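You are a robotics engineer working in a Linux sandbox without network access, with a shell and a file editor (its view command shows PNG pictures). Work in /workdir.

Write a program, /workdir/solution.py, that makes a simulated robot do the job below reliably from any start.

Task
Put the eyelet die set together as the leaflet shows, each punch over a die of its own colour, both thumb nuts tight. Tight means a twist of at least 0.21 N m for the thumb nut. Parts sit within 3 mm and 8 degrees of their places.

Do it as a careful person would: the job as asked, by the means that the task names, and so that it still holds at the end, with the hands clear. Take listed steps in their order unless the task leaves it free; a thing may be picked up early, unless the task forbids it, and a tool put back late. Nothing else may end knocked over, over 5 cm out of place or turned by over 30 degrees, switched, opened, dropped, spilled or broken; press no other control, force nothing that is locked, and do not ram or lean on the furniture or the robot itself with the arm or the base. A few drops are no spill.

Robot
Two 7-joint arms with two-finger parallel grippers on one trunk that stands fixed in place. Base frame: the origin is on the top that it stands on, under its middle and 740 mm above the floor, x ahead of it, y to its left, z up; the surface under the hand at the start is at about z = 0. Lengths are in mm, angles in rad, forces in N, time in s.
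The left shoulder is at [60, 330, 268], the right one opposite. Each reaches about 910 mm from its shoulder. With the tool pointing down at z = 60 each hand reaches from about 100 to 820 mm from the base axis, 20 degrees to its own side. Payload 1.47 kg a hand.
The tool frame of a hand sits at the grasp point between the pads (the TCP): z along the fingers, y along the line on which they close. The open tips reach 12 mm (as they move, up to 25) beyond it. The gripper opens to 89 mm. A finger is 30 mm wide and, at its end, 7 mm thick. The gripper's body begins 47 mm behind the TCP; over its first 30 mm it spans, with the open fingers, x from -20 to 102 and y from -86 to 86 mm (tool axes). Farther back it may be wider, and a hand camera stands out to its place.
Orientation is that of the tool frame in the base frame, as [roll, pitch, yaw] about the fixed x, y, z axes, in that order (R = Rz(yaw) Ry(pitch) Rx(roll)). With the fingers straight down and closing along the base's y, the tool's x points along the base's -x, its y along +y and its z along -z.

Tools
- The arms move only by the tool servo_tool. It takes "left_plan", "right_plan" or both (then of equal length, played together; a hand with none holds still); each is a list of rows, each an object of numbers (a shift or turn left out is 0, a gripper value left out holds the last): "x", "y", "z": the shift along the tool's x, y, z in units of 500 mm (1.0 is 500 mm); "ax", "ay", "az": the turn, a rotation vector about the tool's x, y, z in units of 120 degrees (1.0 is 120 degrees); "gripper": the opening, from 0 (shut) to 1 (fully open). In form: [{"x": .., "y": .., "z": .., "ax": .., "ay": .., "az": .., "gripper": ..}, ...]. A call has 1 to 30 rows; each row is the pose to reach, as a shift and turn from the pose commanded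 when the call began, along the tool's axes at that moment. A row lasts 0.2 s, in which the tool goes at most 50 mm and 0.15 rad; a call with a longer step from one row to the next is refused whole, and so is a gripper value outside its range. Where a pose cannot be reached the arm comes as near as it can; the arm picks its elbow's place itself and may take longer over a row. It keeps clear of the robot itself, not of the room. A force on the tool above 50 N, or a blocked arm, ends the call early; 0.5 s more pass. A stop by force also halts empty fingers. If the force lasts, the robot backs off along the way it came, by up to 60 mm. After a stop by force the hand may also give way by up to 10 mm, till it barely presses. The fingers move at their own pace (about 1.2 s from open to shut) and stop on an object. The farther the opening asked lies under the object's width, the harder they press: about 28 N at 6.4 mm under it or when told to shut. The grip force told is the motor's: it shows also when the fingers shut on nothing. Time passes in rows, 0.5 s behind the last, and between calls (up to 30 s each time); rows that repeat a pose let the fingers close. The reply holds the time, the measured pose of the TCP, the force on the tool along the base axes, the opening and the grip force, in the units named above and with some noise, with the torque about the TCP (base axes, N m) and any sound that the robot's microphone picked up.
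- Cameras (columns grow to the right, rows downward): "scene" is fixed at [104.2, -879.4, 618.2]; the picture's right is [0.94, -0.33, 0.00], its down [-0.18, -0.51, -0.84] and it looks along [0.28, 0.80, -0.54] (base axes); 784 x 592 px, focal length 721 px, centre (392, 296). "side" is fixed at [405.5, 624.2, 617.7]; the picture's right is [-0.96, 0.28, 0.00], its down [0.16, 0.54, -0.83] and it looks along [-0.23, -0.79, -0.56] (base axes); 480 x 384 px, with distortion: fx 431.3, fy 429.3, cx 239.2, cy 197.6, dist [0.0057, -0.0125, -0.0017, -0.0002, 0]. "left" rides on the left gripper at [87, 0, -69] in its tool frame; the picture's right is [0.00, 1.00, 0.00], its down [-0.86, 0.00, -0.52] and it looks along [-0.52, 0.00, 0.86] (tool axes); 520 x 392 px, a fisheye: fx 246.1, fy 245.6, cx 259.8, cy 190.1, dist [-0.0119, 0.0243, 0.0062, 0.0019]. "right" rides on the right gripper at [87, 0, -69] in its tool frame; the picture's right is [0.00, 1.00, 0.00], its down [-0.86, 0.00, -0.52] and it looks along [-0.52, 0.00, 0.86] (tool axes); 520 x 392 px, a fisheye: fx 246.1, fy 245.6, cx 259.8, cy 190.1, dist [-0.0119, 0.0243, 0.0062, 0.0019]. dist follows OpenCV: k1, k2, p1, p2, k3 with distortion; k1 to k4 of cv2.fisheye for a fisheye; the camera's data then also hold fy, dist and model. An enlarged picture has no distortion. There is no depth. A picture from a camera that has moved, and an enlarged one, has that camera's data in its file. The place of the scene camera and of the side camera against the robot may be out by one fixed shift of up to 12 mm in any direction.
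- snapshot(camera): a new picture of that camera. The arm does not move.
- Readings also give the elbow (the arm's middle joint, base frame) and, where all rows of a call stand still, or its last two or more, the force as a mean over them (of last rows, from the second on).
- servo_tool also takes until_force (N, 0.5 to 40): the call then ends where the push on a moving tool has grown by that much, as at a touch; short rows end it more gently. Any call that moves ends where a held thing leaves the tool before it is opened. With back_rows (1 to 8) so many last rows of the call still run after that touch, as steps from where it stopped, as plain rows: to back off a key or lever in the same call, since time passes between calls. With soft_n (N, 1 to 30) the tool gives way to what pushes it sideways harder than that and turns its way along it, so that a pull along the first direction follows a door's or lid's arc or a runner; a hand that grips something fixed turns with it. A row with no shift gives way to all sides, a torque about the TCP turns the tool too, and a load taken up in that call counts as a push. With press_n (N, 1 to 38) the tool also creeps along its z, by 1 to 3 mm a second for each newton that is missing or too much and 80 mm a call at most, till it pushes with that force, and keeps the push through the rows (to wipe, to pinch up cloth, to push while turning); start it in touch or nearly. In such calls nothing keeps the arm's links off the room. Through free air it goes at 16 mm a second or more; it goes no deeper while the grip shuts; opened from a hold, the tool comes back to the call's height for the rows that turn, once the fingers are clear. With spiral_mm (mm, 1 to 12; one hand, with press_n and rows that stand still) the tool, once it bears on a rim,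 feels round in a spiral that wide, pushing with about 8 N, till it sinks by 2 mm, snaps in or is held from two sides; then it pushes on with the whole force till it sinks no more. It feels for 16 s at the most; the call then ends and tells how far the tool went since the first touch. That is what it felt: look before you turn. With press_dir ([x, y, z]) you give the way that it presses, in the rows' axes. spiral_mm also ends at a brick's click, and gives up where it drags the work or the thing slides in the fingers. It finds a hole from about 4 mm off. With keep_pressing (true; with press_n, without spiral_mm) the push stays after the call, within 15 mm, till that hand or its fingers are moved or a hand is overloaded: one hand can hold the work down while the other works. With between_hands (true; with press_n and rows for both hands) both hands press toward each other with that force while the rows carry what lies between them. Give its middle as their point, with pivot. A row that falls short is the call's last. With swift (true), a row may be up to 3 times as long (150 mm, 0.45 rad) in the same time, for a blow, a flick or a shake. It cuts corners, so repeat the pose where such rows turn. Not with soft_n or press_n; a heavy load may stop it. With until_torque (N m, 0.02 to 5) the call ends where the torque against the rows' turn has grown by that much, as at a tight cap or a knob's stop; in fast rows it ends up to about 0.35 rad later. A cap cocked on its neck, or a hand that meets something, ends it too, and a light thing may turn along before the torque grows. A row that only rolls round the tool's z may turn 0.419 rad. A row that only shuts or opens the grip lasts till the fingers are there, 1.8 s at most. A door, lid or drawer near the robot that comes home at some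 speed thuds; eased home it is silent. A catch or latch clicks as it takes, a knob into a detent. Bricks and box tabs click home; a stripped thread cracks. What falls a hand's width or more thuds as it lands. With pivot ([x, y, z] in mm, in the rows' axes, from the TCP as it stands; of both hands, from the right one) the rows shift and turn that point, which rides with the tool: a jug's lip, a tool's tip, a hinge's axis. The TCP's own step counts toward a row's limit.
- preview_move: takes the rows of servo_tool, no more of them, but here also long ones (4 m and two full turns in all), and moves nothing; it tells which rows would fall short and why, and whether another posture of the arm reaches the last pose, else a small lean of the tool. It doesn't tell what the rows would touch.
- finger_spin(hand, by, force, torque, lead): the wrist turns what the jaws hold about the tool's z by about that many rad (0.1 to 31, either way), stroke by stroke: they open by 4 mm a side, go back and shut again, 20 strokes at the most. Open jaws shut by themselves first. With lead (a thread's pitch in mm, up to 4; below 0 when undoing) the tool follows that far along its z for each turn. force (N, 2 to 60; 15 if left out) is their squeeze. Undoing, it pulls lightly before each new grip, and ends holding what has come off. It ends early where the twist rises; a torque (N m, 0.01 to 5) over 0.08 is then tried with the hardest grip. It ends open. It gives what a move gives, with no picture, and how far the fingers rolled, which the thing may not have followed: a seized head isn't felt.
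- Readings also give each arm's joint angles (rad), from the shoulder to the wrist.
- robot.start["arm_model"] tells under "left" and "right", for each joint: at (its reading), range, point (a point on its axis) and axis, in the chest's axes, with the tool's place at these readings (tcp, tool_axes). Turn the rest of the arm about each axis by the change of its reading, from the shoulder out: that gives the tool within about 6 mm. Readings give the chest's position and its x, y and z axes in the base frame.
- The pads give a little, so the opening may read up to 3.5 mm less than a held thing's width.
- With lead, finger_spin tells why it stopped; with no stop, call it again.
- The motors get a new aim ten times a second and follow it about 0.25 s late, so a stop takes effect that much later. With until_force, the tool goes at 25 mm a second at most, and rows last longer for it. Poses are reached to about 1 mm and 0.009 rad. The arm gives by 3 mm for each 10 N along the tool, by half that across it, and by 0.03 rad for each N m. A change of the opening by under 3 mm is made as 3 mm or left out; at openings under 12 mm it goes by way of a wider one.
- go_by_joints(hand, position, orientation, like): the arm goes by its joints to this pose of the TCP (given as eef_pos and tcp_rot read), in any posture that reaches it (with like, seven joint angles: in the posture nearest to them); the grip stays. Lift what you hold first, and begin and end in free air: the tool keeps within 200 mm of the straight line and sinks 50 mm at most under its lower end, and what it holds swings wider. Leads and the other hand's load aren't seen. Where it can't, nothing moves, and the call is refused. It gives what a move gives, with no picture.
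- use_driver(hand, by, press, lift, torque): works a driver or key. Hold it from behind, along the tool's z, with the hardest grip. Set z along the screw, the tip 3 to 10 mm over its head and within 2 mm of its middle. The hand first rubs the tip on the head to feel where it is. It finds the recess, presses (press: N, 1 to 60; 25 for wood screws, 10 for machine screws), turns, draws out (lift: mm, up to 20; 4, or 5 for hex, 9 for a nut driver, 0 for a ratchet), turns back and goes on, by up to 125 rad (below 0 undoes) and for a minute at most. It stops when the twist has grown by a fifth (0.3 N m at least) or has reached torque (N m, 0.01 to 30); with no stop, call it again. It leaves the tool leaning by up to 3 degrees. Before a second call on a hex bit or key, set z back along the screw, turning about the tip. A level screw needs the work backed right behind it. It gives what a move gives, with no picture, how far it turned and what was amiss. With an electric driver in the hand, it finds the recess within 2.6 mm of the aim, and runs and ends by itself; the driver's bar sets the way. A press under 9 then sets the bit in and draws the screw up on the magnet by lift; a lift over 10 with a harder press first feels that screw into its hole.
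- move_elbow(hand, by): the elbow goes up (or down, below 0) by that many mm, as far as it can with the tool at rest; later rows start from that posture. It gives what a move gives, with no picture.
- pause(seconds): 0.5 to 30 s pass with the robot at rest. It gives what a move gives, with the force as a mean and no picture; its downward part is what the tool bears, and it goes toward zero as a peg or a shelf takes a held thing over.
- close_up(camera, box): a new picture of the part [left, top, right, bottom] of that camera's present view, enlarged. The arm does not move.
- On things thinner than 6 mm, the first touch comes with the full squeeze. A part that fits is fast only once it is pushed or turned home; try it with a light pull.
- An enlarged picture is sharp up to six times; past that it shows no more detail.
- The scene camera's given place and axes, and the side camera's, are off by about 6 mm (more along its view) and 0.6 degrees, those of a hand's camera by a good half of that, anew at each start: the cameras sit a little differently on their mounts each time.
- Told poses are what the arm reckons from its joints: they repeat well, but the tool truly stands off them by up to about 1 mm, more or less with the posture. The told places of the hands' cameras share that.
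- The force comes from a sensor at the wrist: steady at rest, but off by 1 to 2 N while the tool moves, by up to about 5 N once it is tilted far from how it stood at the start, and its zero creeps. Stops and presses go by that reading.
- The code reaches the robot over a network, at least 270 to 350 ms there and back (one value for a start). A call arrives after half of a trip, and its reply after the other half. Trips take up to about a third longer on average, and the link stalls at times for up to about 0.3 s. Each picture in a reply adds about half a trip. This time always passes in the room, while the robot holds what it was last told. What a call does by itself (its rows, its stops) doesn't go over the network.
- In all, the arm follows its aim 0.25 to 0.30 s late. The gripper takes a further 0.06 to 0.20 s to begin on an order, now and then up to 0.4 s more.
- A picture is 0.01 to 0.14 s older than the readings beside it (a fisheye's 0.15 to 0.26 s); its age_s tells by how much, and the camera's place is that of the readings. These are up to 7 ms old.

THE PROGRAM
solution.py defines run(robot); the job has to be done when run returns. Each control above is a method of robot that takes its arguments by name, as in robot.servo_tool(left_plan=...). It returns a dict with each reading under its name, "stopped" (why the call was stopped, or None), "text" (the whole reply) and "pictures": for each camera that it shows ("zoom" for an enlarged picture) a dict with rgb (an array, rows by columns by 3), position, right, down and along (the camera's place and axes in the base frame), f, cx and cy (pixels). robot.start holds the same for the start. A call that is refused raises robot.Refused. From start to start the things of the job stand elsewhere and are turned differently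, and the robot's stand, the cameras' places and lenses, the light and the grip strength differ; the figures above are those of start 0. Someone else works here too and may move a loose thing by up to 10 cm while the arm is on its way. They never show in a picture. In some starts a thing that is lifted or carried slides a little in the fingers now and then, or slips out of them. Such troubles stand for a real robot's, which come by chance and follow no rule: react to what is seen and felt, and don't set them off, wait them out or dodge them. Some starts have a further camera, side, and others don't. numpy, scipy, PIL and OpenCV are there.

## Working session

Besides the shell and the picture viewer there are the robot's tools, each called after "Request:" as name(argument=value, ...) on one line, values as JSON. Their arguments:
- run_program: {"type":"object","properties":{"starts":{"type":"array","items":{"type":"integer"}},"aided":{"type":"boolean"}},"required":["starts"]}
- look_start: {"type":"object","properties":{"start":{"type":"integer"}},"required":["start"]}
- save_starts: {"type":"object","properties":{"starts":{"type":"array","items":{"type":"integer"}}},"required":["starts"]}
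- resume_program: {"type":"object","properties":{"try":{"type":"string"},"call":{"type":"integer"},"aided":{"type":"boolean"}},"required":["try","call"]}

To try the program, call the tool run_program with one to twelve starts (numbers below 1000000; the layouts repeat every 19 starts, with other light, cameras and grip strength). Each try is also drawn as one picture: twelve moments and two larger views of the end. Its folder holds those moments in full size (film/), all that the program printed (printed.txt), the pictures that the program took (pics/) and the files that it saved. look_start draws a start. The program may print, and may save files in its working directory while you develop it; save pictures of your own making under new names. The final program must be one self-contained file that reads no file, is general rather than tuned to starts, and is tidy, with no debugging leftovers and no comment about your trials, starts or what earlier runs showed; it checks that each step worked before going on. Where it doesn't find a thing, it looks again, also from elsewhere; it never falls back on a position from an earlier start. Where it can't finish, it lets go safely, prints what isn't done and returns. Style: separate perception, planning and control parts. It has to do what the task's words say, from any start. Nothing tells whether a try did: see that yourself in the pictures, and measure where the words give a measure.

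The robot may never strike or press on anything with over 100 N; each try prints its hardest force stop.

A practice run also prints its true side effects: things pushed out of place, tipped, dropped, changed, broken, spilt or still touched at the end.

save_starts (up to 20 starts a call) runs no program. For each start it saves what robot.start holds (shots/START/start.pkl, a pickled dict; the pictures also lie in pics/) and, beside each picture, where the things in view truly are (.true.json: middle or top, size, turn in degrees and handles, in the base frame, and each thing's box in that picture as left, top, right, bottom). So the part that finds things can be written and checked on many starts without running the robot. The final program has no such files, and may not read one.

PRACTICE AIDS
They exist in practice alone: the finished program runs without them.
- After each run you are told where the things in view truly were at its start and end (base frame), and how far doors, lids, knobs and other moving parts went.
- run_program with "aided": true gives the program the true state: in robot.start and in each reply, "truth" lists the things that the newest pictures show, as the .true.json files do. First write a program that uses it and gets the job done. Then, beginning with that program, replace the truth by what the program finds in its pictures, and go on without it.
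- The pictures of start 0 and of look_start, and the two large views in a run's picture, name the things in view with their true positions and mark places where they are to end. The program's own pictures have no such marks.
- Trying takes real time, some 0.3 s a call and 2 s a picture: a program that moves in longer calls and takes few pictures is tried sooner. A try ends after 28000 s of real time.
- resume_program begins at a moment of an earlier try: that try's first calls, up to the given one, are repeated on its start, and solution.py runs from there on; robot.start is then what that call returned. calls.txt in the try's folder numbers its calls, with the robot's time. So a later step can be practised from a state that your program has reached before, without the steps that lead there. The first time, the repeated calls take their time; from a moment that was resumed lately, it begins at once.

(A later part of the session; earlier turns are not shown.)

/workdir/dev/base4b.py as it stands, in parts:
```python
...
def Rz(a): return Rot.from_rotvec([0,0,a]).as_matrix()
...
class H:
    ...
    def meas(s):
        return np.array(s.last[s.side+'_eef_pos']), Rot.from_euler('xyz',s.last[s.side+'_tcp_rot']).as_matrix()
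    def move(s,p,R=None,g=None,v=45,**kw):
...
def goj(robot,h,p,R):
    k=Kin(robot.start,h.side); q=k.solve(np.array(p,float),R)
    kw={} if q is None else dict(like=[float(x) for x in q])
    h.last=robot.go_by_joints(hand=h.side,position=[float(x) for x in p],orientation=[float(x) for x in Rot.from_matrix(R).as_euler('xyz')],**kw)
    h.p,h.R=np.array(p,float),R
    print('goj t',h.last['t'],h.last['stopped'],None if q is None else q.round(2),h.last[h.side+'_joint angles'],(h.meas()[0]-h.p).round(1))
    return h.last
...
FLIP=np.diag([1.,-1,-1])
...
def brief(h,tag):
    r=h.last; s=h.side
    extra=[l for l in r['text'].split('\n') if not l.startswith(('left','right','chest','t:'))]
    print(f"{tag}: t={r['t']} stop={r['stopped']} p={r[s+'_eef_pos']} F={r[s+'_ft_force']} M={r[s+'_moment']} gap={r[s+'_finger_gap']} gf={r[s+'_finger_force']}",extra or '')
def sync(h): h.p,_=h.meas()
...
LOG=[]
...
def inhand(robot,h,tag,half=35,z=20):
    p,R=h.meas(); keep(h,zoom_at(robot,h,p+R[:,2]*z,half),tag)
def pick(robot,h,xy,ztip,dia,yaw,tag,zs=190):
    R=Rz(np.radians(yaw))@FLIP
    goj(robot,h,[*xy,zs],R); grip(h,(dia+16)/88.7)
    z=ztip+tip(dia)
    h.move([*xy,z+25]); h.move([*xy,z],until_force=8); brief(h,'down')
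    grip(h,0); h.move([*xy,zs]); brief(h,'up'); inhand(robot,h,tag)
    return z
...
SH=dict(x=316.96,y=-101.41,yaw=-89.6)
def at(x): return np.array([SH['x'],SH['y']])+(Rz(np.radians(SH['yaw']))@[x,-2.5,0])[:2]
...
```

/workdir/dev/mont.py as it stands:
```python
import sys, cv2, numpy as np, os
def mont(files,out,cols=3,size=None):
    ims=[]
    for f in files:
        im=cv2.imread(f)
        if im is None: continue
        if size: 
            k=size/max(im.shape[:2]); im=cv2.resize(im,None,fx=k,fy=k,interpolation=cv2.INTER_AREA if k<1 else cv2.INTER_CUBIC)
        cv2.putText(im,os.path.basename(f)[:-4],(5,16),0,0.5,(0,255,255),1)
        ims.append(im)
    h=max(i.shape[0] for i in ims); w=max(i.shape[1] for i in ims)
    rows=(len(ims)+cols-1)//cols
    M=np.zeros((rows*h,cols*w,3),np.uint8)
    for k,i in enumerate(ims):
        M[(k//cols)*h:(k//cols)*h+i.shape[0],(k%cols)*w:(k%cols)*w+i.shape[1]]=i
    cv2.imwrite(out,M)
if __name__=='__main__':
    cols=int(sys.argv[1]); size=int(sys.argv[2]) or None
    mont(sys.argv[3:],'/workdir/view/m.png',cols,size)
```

View /workdir/view/m.png

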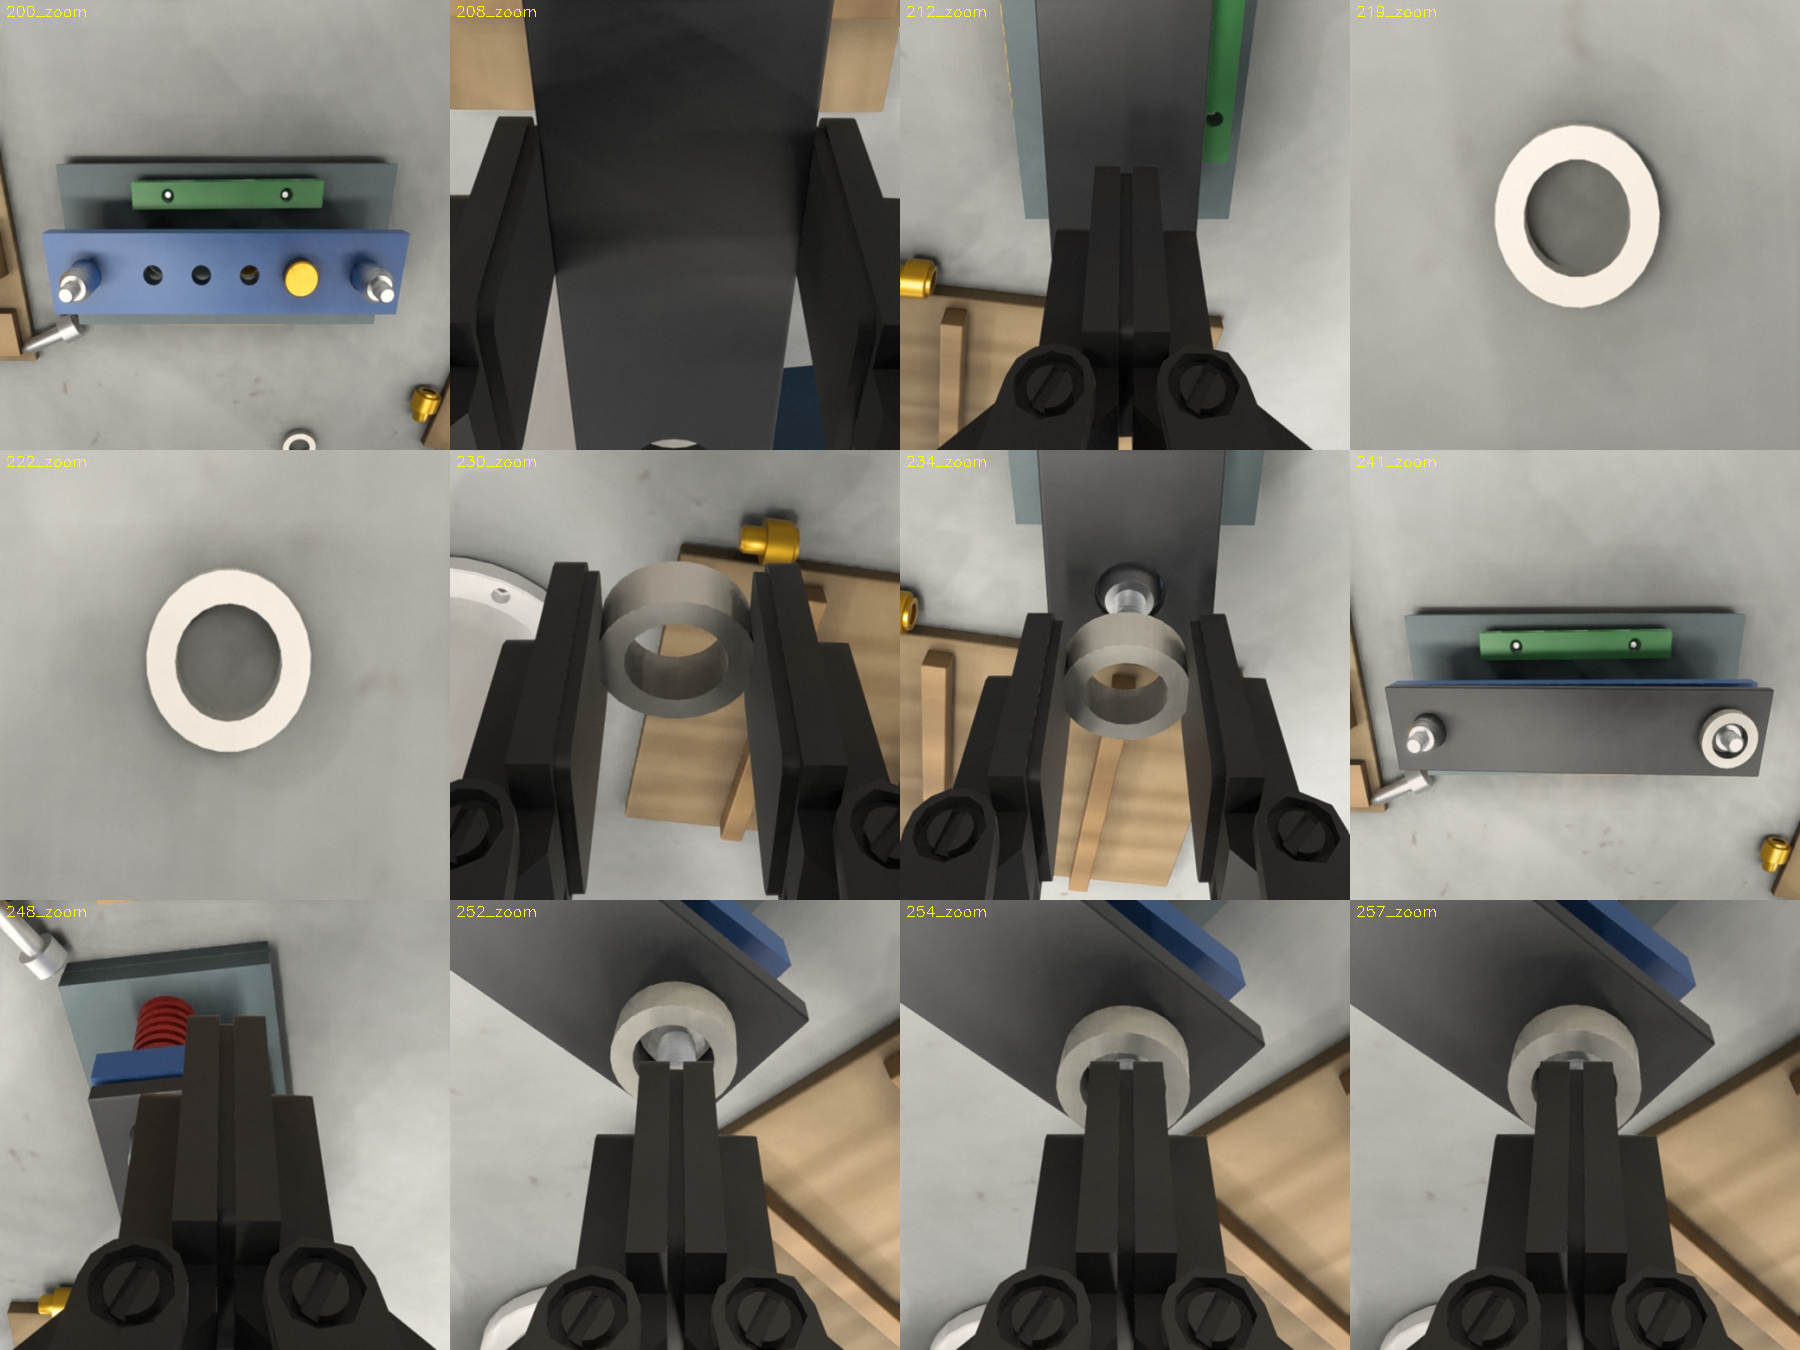

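```bash
cd /workdir; tail -2 runs/014_start4/calls.txt; cp dev/base4b.py solution.py; cat >> solution.py <<'E'
def run(robot):
    h=H(robot,'right')
    SH.update(x=317.0,y=-101.6,yaw=-89.6)
    try:
        h.move(h.p+[0,0,60])
        z=pick(robot,h,[494.94,150.37],2,29,2.5+15+30,'nut')
        R=Rz(np.radians(40))@FLIP; xy=at(75); z0=z+120.5
        goj(robot,h,[*xy,190],R); h.move([*xy,z0+5]); h.move(h.p); inhand(robot,h,'nut hover',40,30); print('z0',z0)
        h.move([*xy,z0-12],until_force=4); brief(h,'touch'); sync(h); inhand(robot,h,'nut touch',40,30)
        for i in range(4):
            h.last=robot.finger_spin(hand='right',by=31,force=15,torque=0.35,lead=1.25); brief(h,'spin'); print(h.last['right_tcp_rot'],h.last['right_joint angles'])
            h.p,h.R=h.meas(); inhand(robot,h,'nut spin',40,30)
            if h.last['stopped']: break
        print([k for k in h.last if not k.startswith(('left','right'))])
    finally:
        pickle.dump(dict(log=LOG),open('log.pkl','wb'))
E
```

```text
215 390.9 s finger_spin
216 391.3 s close_up
```

Request:
resume_program(try="runs/014_start4", call=216)

```text
start 4: the program ran to its end; ended at 665 s after 22 calls; force stops 0; side effects: none; picture: runs/015_start4/film.png
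truly, at the start (base frame, mm): die shoe middle [321.0, -100.0, 60.0], turned -90.0 degrees; eyelet die middle [500.0, 9.0, 13.0], turned -159.0 degrees; eyelet punch middle [192.0, 255.0, 7.0], turned 28.0 degrees; eyelet die middle [189.0, 86.0, 13.0], turned -23.0 degrees; eyelet punch middle [257.0, 23.0, 12.0], turned 21.0 degrees; hook die middle [231.0, -90.0, 11.0], turned 38.0 degrees; hook punch middle [419.0, 55.0, 31.0], turned 118.0 degrees; hook die middle [450.0, -13.0, 11.0], turned 29.0 degrees; hook punch middle [67.0, 71.0, 22.0], turned -141.0 degrees; die spring middle [447.0, -61.0, 22.0], turned -125.0 degrees; nylon collar middle [167.0, -161.0, 5.0], turned 18.0 degrees; die spring middle [138.0, 53.0, 22.0], turned 97.0 degrees; nylon collar middle [509.0, 234.0, 5.0], turned 122.0 degrees; punch holder middle [268.0, -301.0, 28.0], turned 171.0 degrees; striker plate middle [256.0, -374.0, 25.0], turned 171.0 degrees; edge fence middle [246.0, -436.0, 29.0], turned 171.0 degrees
truly, at the end (base frame, mm): die shoe middle [318.0, -101.0, 60.0], turned -90.0 degrees; eyelet die middle [500.0, 9.0, 13.0], turned -159.0 degrees; eyelet punch middle [192.0, 255.0, 7.0], turned 28.0 degrees; eyelet die middle [315.0, -62.0, 23.0], turned -103.0 degrees; eyelet punch middle [257.0, 23.0, 12.0], turned 21.0 degrees; hook die middle [204.0, -252.0, 10.0], turned 82.0 degrees; hook punch middle [316.0, -139.0, 68.0], turned 124.0 degrees; hook die middle [315.0, -114.0, 21.0], turned -4.0 degrees; hook punch middle [67.0, 71.0, 22.0], turned -141.0 degrees; die spring middle [315.0, -176.0, 42.0], turned 136.0 degrees; nylon collar middle [316.0, -177.0, 102.0], turned 175.0 degrees; die spring middle [315.0, -26.0, 42.0], turned -106.0 degrees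; nylon collar middle [509.0, 234.0, 5.0], turned 122.0 degrees; punch holder middle [315.0, -101.0, 71.0], turned -90.0 degrees; striker plate middle [315.0, -101.0, 95.0], turned -90.0 degrees; edge fence middle [350.0, -101.0, 28.0], turned -89.0 degrees
goj t 395.1 None [0.83 0.66 0.   1.21 0.   1.26 0.01] [0.817, 0.668, 0.03, 1.204, -0.019, 1.272, 0.021] [-0.8  0.5  0.1]
grip 0.51: t=397.0 stop=None p=[495.0, 150.5, 190.3] F=[-0.1, -0.1, 0.3] M=[0.02, -0.01, 0.01] gap=44.9 gf=0.0 
down: t=400.6 stop=None p=[495.7, 150.5, 26.6] F=[-0.3, 0.1, 0.1] M=[-0.01, -0.05, 0.01] gap=44.5 gf=0.0 
grip 0.00: t=402.9 stop=None p=[495.7, 150.4, 26.8] F=[-0.3, 0.2, 0.1] M=[-0.05, -0.07, 0.01] gap=28.9 gf=22.7 
up: t=404.7 stop=None p=[495.1, 150.7, 190.7] F=[-0.3, -0.1, -0.7] M=[0.02, -0.04, 0.01] gap=28.9 gf=23.0 
goj t 408.1 None [ 0.54 -0.57  0.    2.67  0.    1.04 -0.16] [0.534, -0.569, 0.009, 2.67, 0.003, 1.038, -0.161] [-0.3  0.1 -0.1]
z0 147.2243090408641
touch: t=412.6 stop=stopped in row 1 (right hand): the force on the tool changed by as much as was asked; the commanded pose now lies on the row's line, as far along as the tool got p=[315.1, -176.4, 142.0] F=[0.1, 0.3, 0.5] M=[-0.03, -0.05, 0.01] gap=28.9 gf=22.9 ["stopped in row 1 (right hand): the force on the tool changed by as much as was asked; the commanded pose now lies on the row's line, as far along as the tool got"]
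spin: t=478.2 stop=None p=[315.4, -176.2, 138.4] F=[-0.2, 0.0, 0.0] M=[0.0, -0.04, 0.0] gap=44.5 gf=0.0 ['fingers rolled: 19.373', 'strokes: 7']
[3.138, 0.005, -2.976] [-0.262, -0.668, 0.812, 2.737, 0.574, 0.977, 3.061]
spin: t=541.2 stop=None p=[314.8, -176.2, 135.2] F=[-0.1, 0.3, 0.3] M=[-0.05, -0.02, 0.01] gap=44.5 gf=0.1 ['fingers rolled: 15.708', 'strokes: 6']
[-3.133, -0.004, -2.983] [-0.281, -0.661, 0.838, 2.733, 0.574, 0.977, 3.074]
spin: t=603.0 stop=None p=[315.7, -176.1, 131.5] F=[-0.1, 0.0, -0.3] M=[0.0, 0.0, 0.0] gap=44.5 gf=0.0 ['fingers rolled: 9.076', 'strokes: 6']
[3.142, -0.002, -1.575] [-0.002, -0.527, 0.565, 2.759, 0.358, 0.873, 1.838]
spin: t=664.6 stop=None p=[316.1, -176.2, 128.3] F=[-0.6, -0.3, 0.3] M=[0.04, -0.08, 0.0] gap=43.7 gf=0.2 ['fingers rolled: 13.963', 'strokes: 5']
[3.136, -0.012, -2.951] [-0.267, -0.614, 0.822, 2.738, 0.559, 0.942, 3.049]
['stopped', 'text', 't', 'chest position', 'chest axes', 'fingers rolled', 'strokes', 'pictures']
```

```bash
cd /workdir; cut -c1-700 runs/015_start4/printed.txt; python3 dev/mont.py 4 450 runs/015_start4/pics/*zoom.png
```

```text
goj t 395.1 None [0.83 0.66 0.   1.21 0.   1.26 0.01] [0.817, 0.668, 0.03, 1.204, -0.019, 1.272, 0.021] [-0.8  0.5  0.1]
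grip 0.51: t=397.0 stop=None p=[495.0, 150.5, 190.3] F=[-0.1, -0.1, 0.3] M=[0.02, -0.01, 0.01] gap=44.9 gf=0.0 
down: t=400.6 stop=None p=[495.7, 150.5, 26.6] F=[-0.3, 0.1, 0.1] M=[-0.01, -0.05, 0.01] gap=44.5 gf=0.0 
grip 0.00: t=402.9 stop=None p=[495.7, 150.4, 26.8] F=[-0.3, 0.2, 0.1] M=[-0.05, -0.07, 0.01] gap=28.9 gf=22.7 
up: t=404.7 stop=None p=[495.1, 150.7, 190.7] F=[-0.3, -0.1, -0.7] M=[0.02, -0.04, 0.01] gap=28.9 gf=23.0 
goj t 408.1 None [ 0.54 -0.57  0.    2.67  0.    1.04 -0.16] [0.534, -0.569, 0.009, 2.67, 0.003, 1.038, -0.161] [-0.3  0.1 -0.1]
z0 147.2243090408641
touch: t=412.6 stop=stopped in row 1 (right hand): the force on the tool changed by as much as was asked; the commanded pose now lies on the row's line, as far along as the tool got p=[315.1, -176.4, 142.0] F=[0.1, 0.3, 0.5] M=[-0.03, -0.05, 0.01] gap=28.9 gf=22.9 ["stopped in row 1 (right hand): the force on the tool changed by as much as was asked; the commanded pose now lies on the row's line, as far along as the tool got"]
spin: t=478.2 stop=None p=[315.4, -176.2, 138.4] F=[-0.2, 0.0, 0.0] M=[0.0, -0.04, 0.0] gap=44.5 gf=0.0 ['fingers rolled: 19.373', 'strokes: 7']
[3.138, 0.005, -2.976] [-0.262, -0.668, 0.812, 2.737, 0.574, 0.977, 3.061]
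spin: t=541.2 stop=None p=[314.8, -176.2, 135.2] F=[-0.1, 0.3, 0.3] M=[-0.05, -0.02, 0.01] gap=44.5 gf=0.1 ['fingers rolled: 15.708', 'strokes: 6']
[-3.133, -0.004, -2.983] [-0.281, -0.661, 0.838, 2.733, 0.574, 0.977, 3.074]
spin: t=603.0 stop=None p=[315.7, -176.1, 131.5] F=[-0.1, 0.0, -0.3] M=[0.0, 0.0, 0.0] gap=44.5 gf=0.0 ['fingers rolled: 9.076', 'strokes: 6']
[3.142, -0.002, -1.575] [-0.002, -0.527, 0.565, 2.759, 0.358, 0.873, 1.838]
spin: t=664.6 stop=None p=[316.1, -176.2, 128.3] F=[-0.6, -0.3, 0.3] M=[0.04, -0.08, 0.0] gap=43.7 gf=0.2 ['fingers rolled: 13.963', 'strokes: 5']
[3.136, -0.012, -2.951] [-0.267, -0.614, 0.822, 2.738, 0.559, 0.942, 3.049]
['stopped', 'text', 't', 'chest position', 'chest axes', 'fingers rolled', 'strokes', 'pictures']
```

View /workdir/view/m.png

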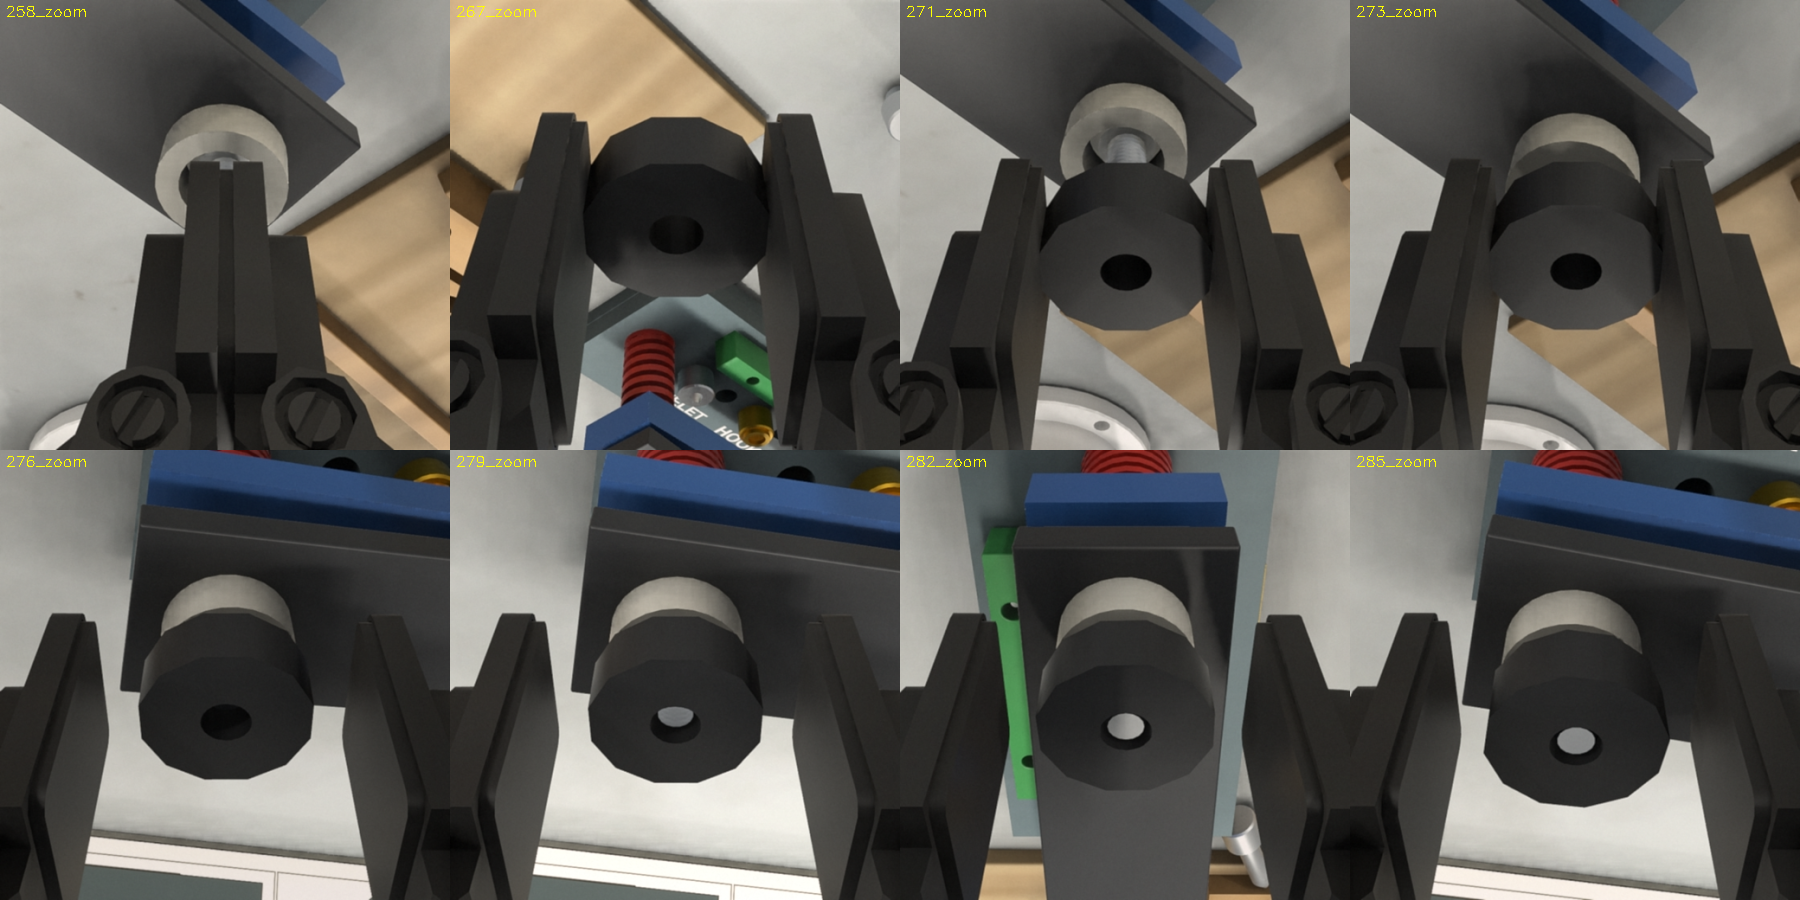

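```bash
cd /workdir; ls -l --time-style=full-iso runs/01[345]_start4/calls.txt solution.py; tail -12 runs/015_start4/calls.txt; cp dev/base4b.py solution.py; cat >> solution.py <<'E'
def run(robot):
    h=H(robot,'right')
    try:
        h.move(h.p+[0,0,2])
        for i in range(3):
            t=time.time()
            h.last=robot.finger_spin(hand='right',by=12,force=15,torque=0.35,lead=1.25); brief(h,'spin'); print(time.time()-t,h.last['right_tcp_rot'],h.last['right_joint angles'])
            h.p,h.R=h.meas(); inhand(robot,h,'nut spin',40,30)
            if h.last['stopped']: break
    finally:
        pickle.dump(dict(log=LOG),open('log.pkl','wb'))
E
```

```text
-rw-r--r-- 1 agent agent  3615 1970-01-01 00:00:00.000000000 +0000 runs/013_start4/calls.txt
-rw-r--r-- 1 agent agent  4808 1970-01-01 00:00:00.000000000 +0000 runs/014_start4/calls.txt
-rw-r--r-- 1 agent agent  5308 1970-01-01 00:00:00.000000000 +0000 runs/015_start4/calls.txt
-rw-r--r-- 1 agent agent 15872 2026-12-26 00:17:41.270791468 +0000 solution.py
227 410.4 s servo_tool
228 410.7 s close_up
229 412.6 s servo_tool
230 412.9 s close_up
231 478.2 s finger_spin
232 478.6 s close_up
233 541.2 s finger_spin
234 541.6 s close_up
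235 603.0 s finger_spin
236 603.3 s close_up
237 664.6 s finger_spin
238 664.9 s close_up
```

Request:
resume_program(try="runs/015_start4", call=238)

```text
start 4: the program ran to its end; ended at 730 s after 3 calls; force stops 0; side effects: none; picture: runs/016_start4/film.png
truly, at the start (base frame, mm): die shoe middle [321.0, -100.0, 60.0], turned -90.0 degrees; eyelet die middle [500.0, 9.0, 13.0], turned -159.0 degrees; eyelet punch middle [192.0, 255.0, 7.0], turned 28.0 degrees; eyelet die middle [189.0, 86.0, 13.0], turned -23.0 degrees; eyelet punch middle [257.0, 23.0, 12.0], turned 21.0 degrees; hook die middle [231.0, -90.0, 11.0], turned 38.0 degrees; hook punch middle [419.0, 55.0, 31.0], turned 118.0 degrees; hook die middle [450.0, -13.0, 11.0], turned 29.0 degrees; hook punch middle [67.0, 71.0, 22.0], turned -141.0 degrees; die spring middle [447.0, -61.0, 22.0], turned -125.0 degrees; nylon collar middle [167.0, -161.0, 5.0], turned 18.0 degrees; die spring middle [138.0, 53.0, 22.0], turned 97.0 degrees; nylon collar middle [509.0, 234.0, 5.0], turned 122.0 degrees; punch holder middle [268.0, -301.0, 28.0], turned 171.0 degrees; striker plate middle [256.0, -374.0, 25.0], turned 171.0 degrees; edge fence middle [246.0, -436.0, 29.0], turned 171.0 degrees
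truly, at the end (base frame, mm): die shoe middle [318.0, -101.0, 60.0], turned -90.0 degrees; eyelet die middle [500.0, 9.0, 13.0], turned -159.0 degrees; eyelet punch middle [192.0, 255.0, 7.0], turned 28.0 degrees; eyelet punch middle [257.0, 23.0, 12.0], turned 21.0 degrees; hook die middle [204.0, -252.0, 10.0], turned 82.0 degrees; hook die middle [315.0, -114.0, 21.0], turned -4.0 degrees; hook punch middle [67.0, 71.0, 22.0], turned -141.0 degrees; die spring middle [315.0, -176.0, 42.0], turned 136.0 degrees; nylon collar middle [316.0, -177.0, 102.0], turned 175.0 degrees; die spring middle [315.0, -25.0, 42.0], turned -106.0 degrees; nylon collar middle [509.0, 234.0, 5.0], turned 122.0 degrees; punch holder middle [315.0, -101.0, 71.0], turned -90.0 degrees; striker plate middle [315.0, -101.0, 95.0], turned -90.0 degrees; edge fence middle [350.0, -101.0, 28.0], turned -89.0 degrees; thumb nut middle [316.0, -176.0, 114.0], turned -43.0 degrees; thumb nut middle [357.0, 86.0, 17.0], turned -52.0 degrees
spin: t=729.1 stop=the twist at the wrist rose to the torque asked for p=[315.6, -176.2, 127.2] F=[-0.5, 0.2, 0.4] M=[-0.02, -0.07, 0.0] gap=44.9 gf=0.0 ['fingers rolled: 7.645', 'strokes: 6', 'stopped: the twist at the wrist rose to the torque asked for']
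73.69722175598145 [-3.141, 0.004, -0.698] [0.15, -0.478, 0.408, 2.773, 0.255, 0.831, 1.04]
```

```bash
cd /workdir; cut -c1-700 runs/016_start4/printed.txt; python3 dev/mont.py 4 450 runs/016_start4/pics/*zoom.png
```

```text
spin: t=729.1 stop=the twist at the wrist rose to the torque asked for p=[315.6, -176.2, 127.2] F=[-0.5, 0.2, 0.4] M=[-0.02, -0.07, 0.0] gap=44.9 gf=0.0 ['fingers rolled: 7.645', 'strokes: 6', 'stopped: the twist at the wrist rose to the torque asked for']
73.69722175598145 [-3.141, 0.004, -0.698] [0.15, -0.478, 0.408, 2.773, 0.255, 0.831, 1.04]
```

View /workdir/view/m.png

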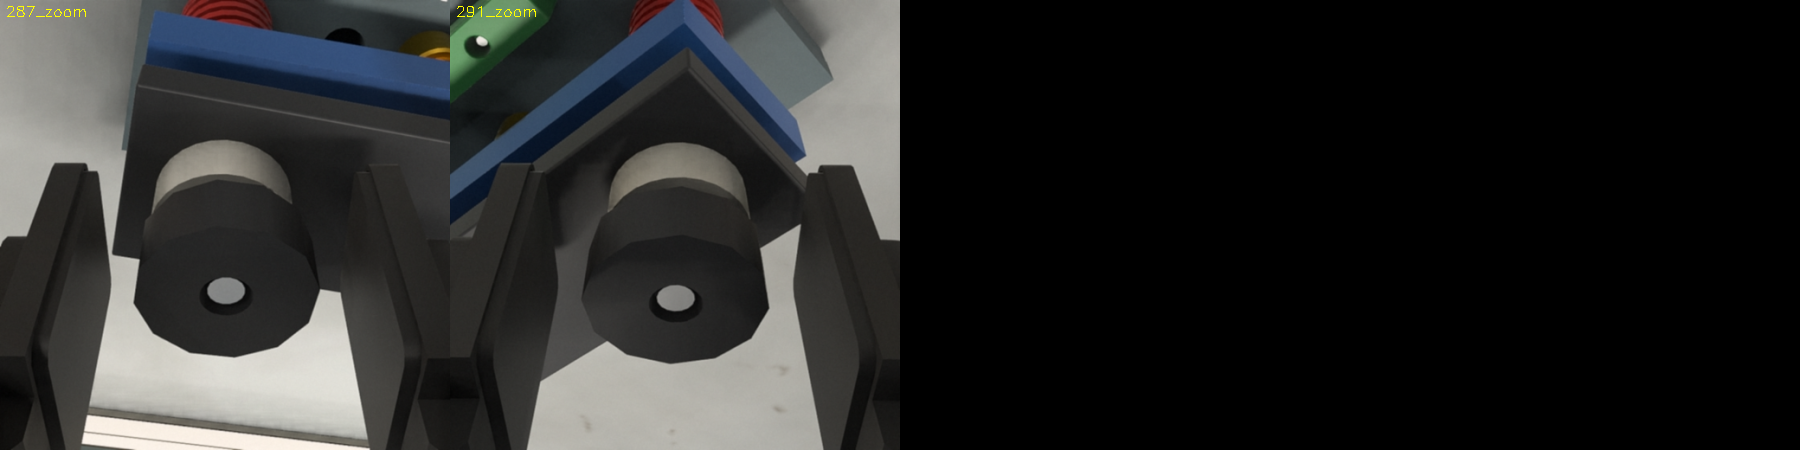

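```bash
cd /workdir; cat > solution.py <<'E'
import time,os
import numpy as np
def run(robot):
    t=time.time()
    robot.pause(seconds=20)
    t1=time.time()
    r=robot.snapshot(camera='right'); t2=time.time()
    r=robot.close_up(camera='scene',box=[100,100,400,325]); t3=time.time()
    a=np.random.rand(600,600); c=time.process_time()
    for i in range(20): a@a
    s=0
    for i in range(3000000): s+=i
    print(round(t%10000,1),round(t1-t,1),round(t2-t1,1),round(t3-t2,1),os.cpu_count(),time.process_time()-c,time.time()-t3,r['pictures']['zoom']['rgb'].shape)
E
```

```text
(no output)
```

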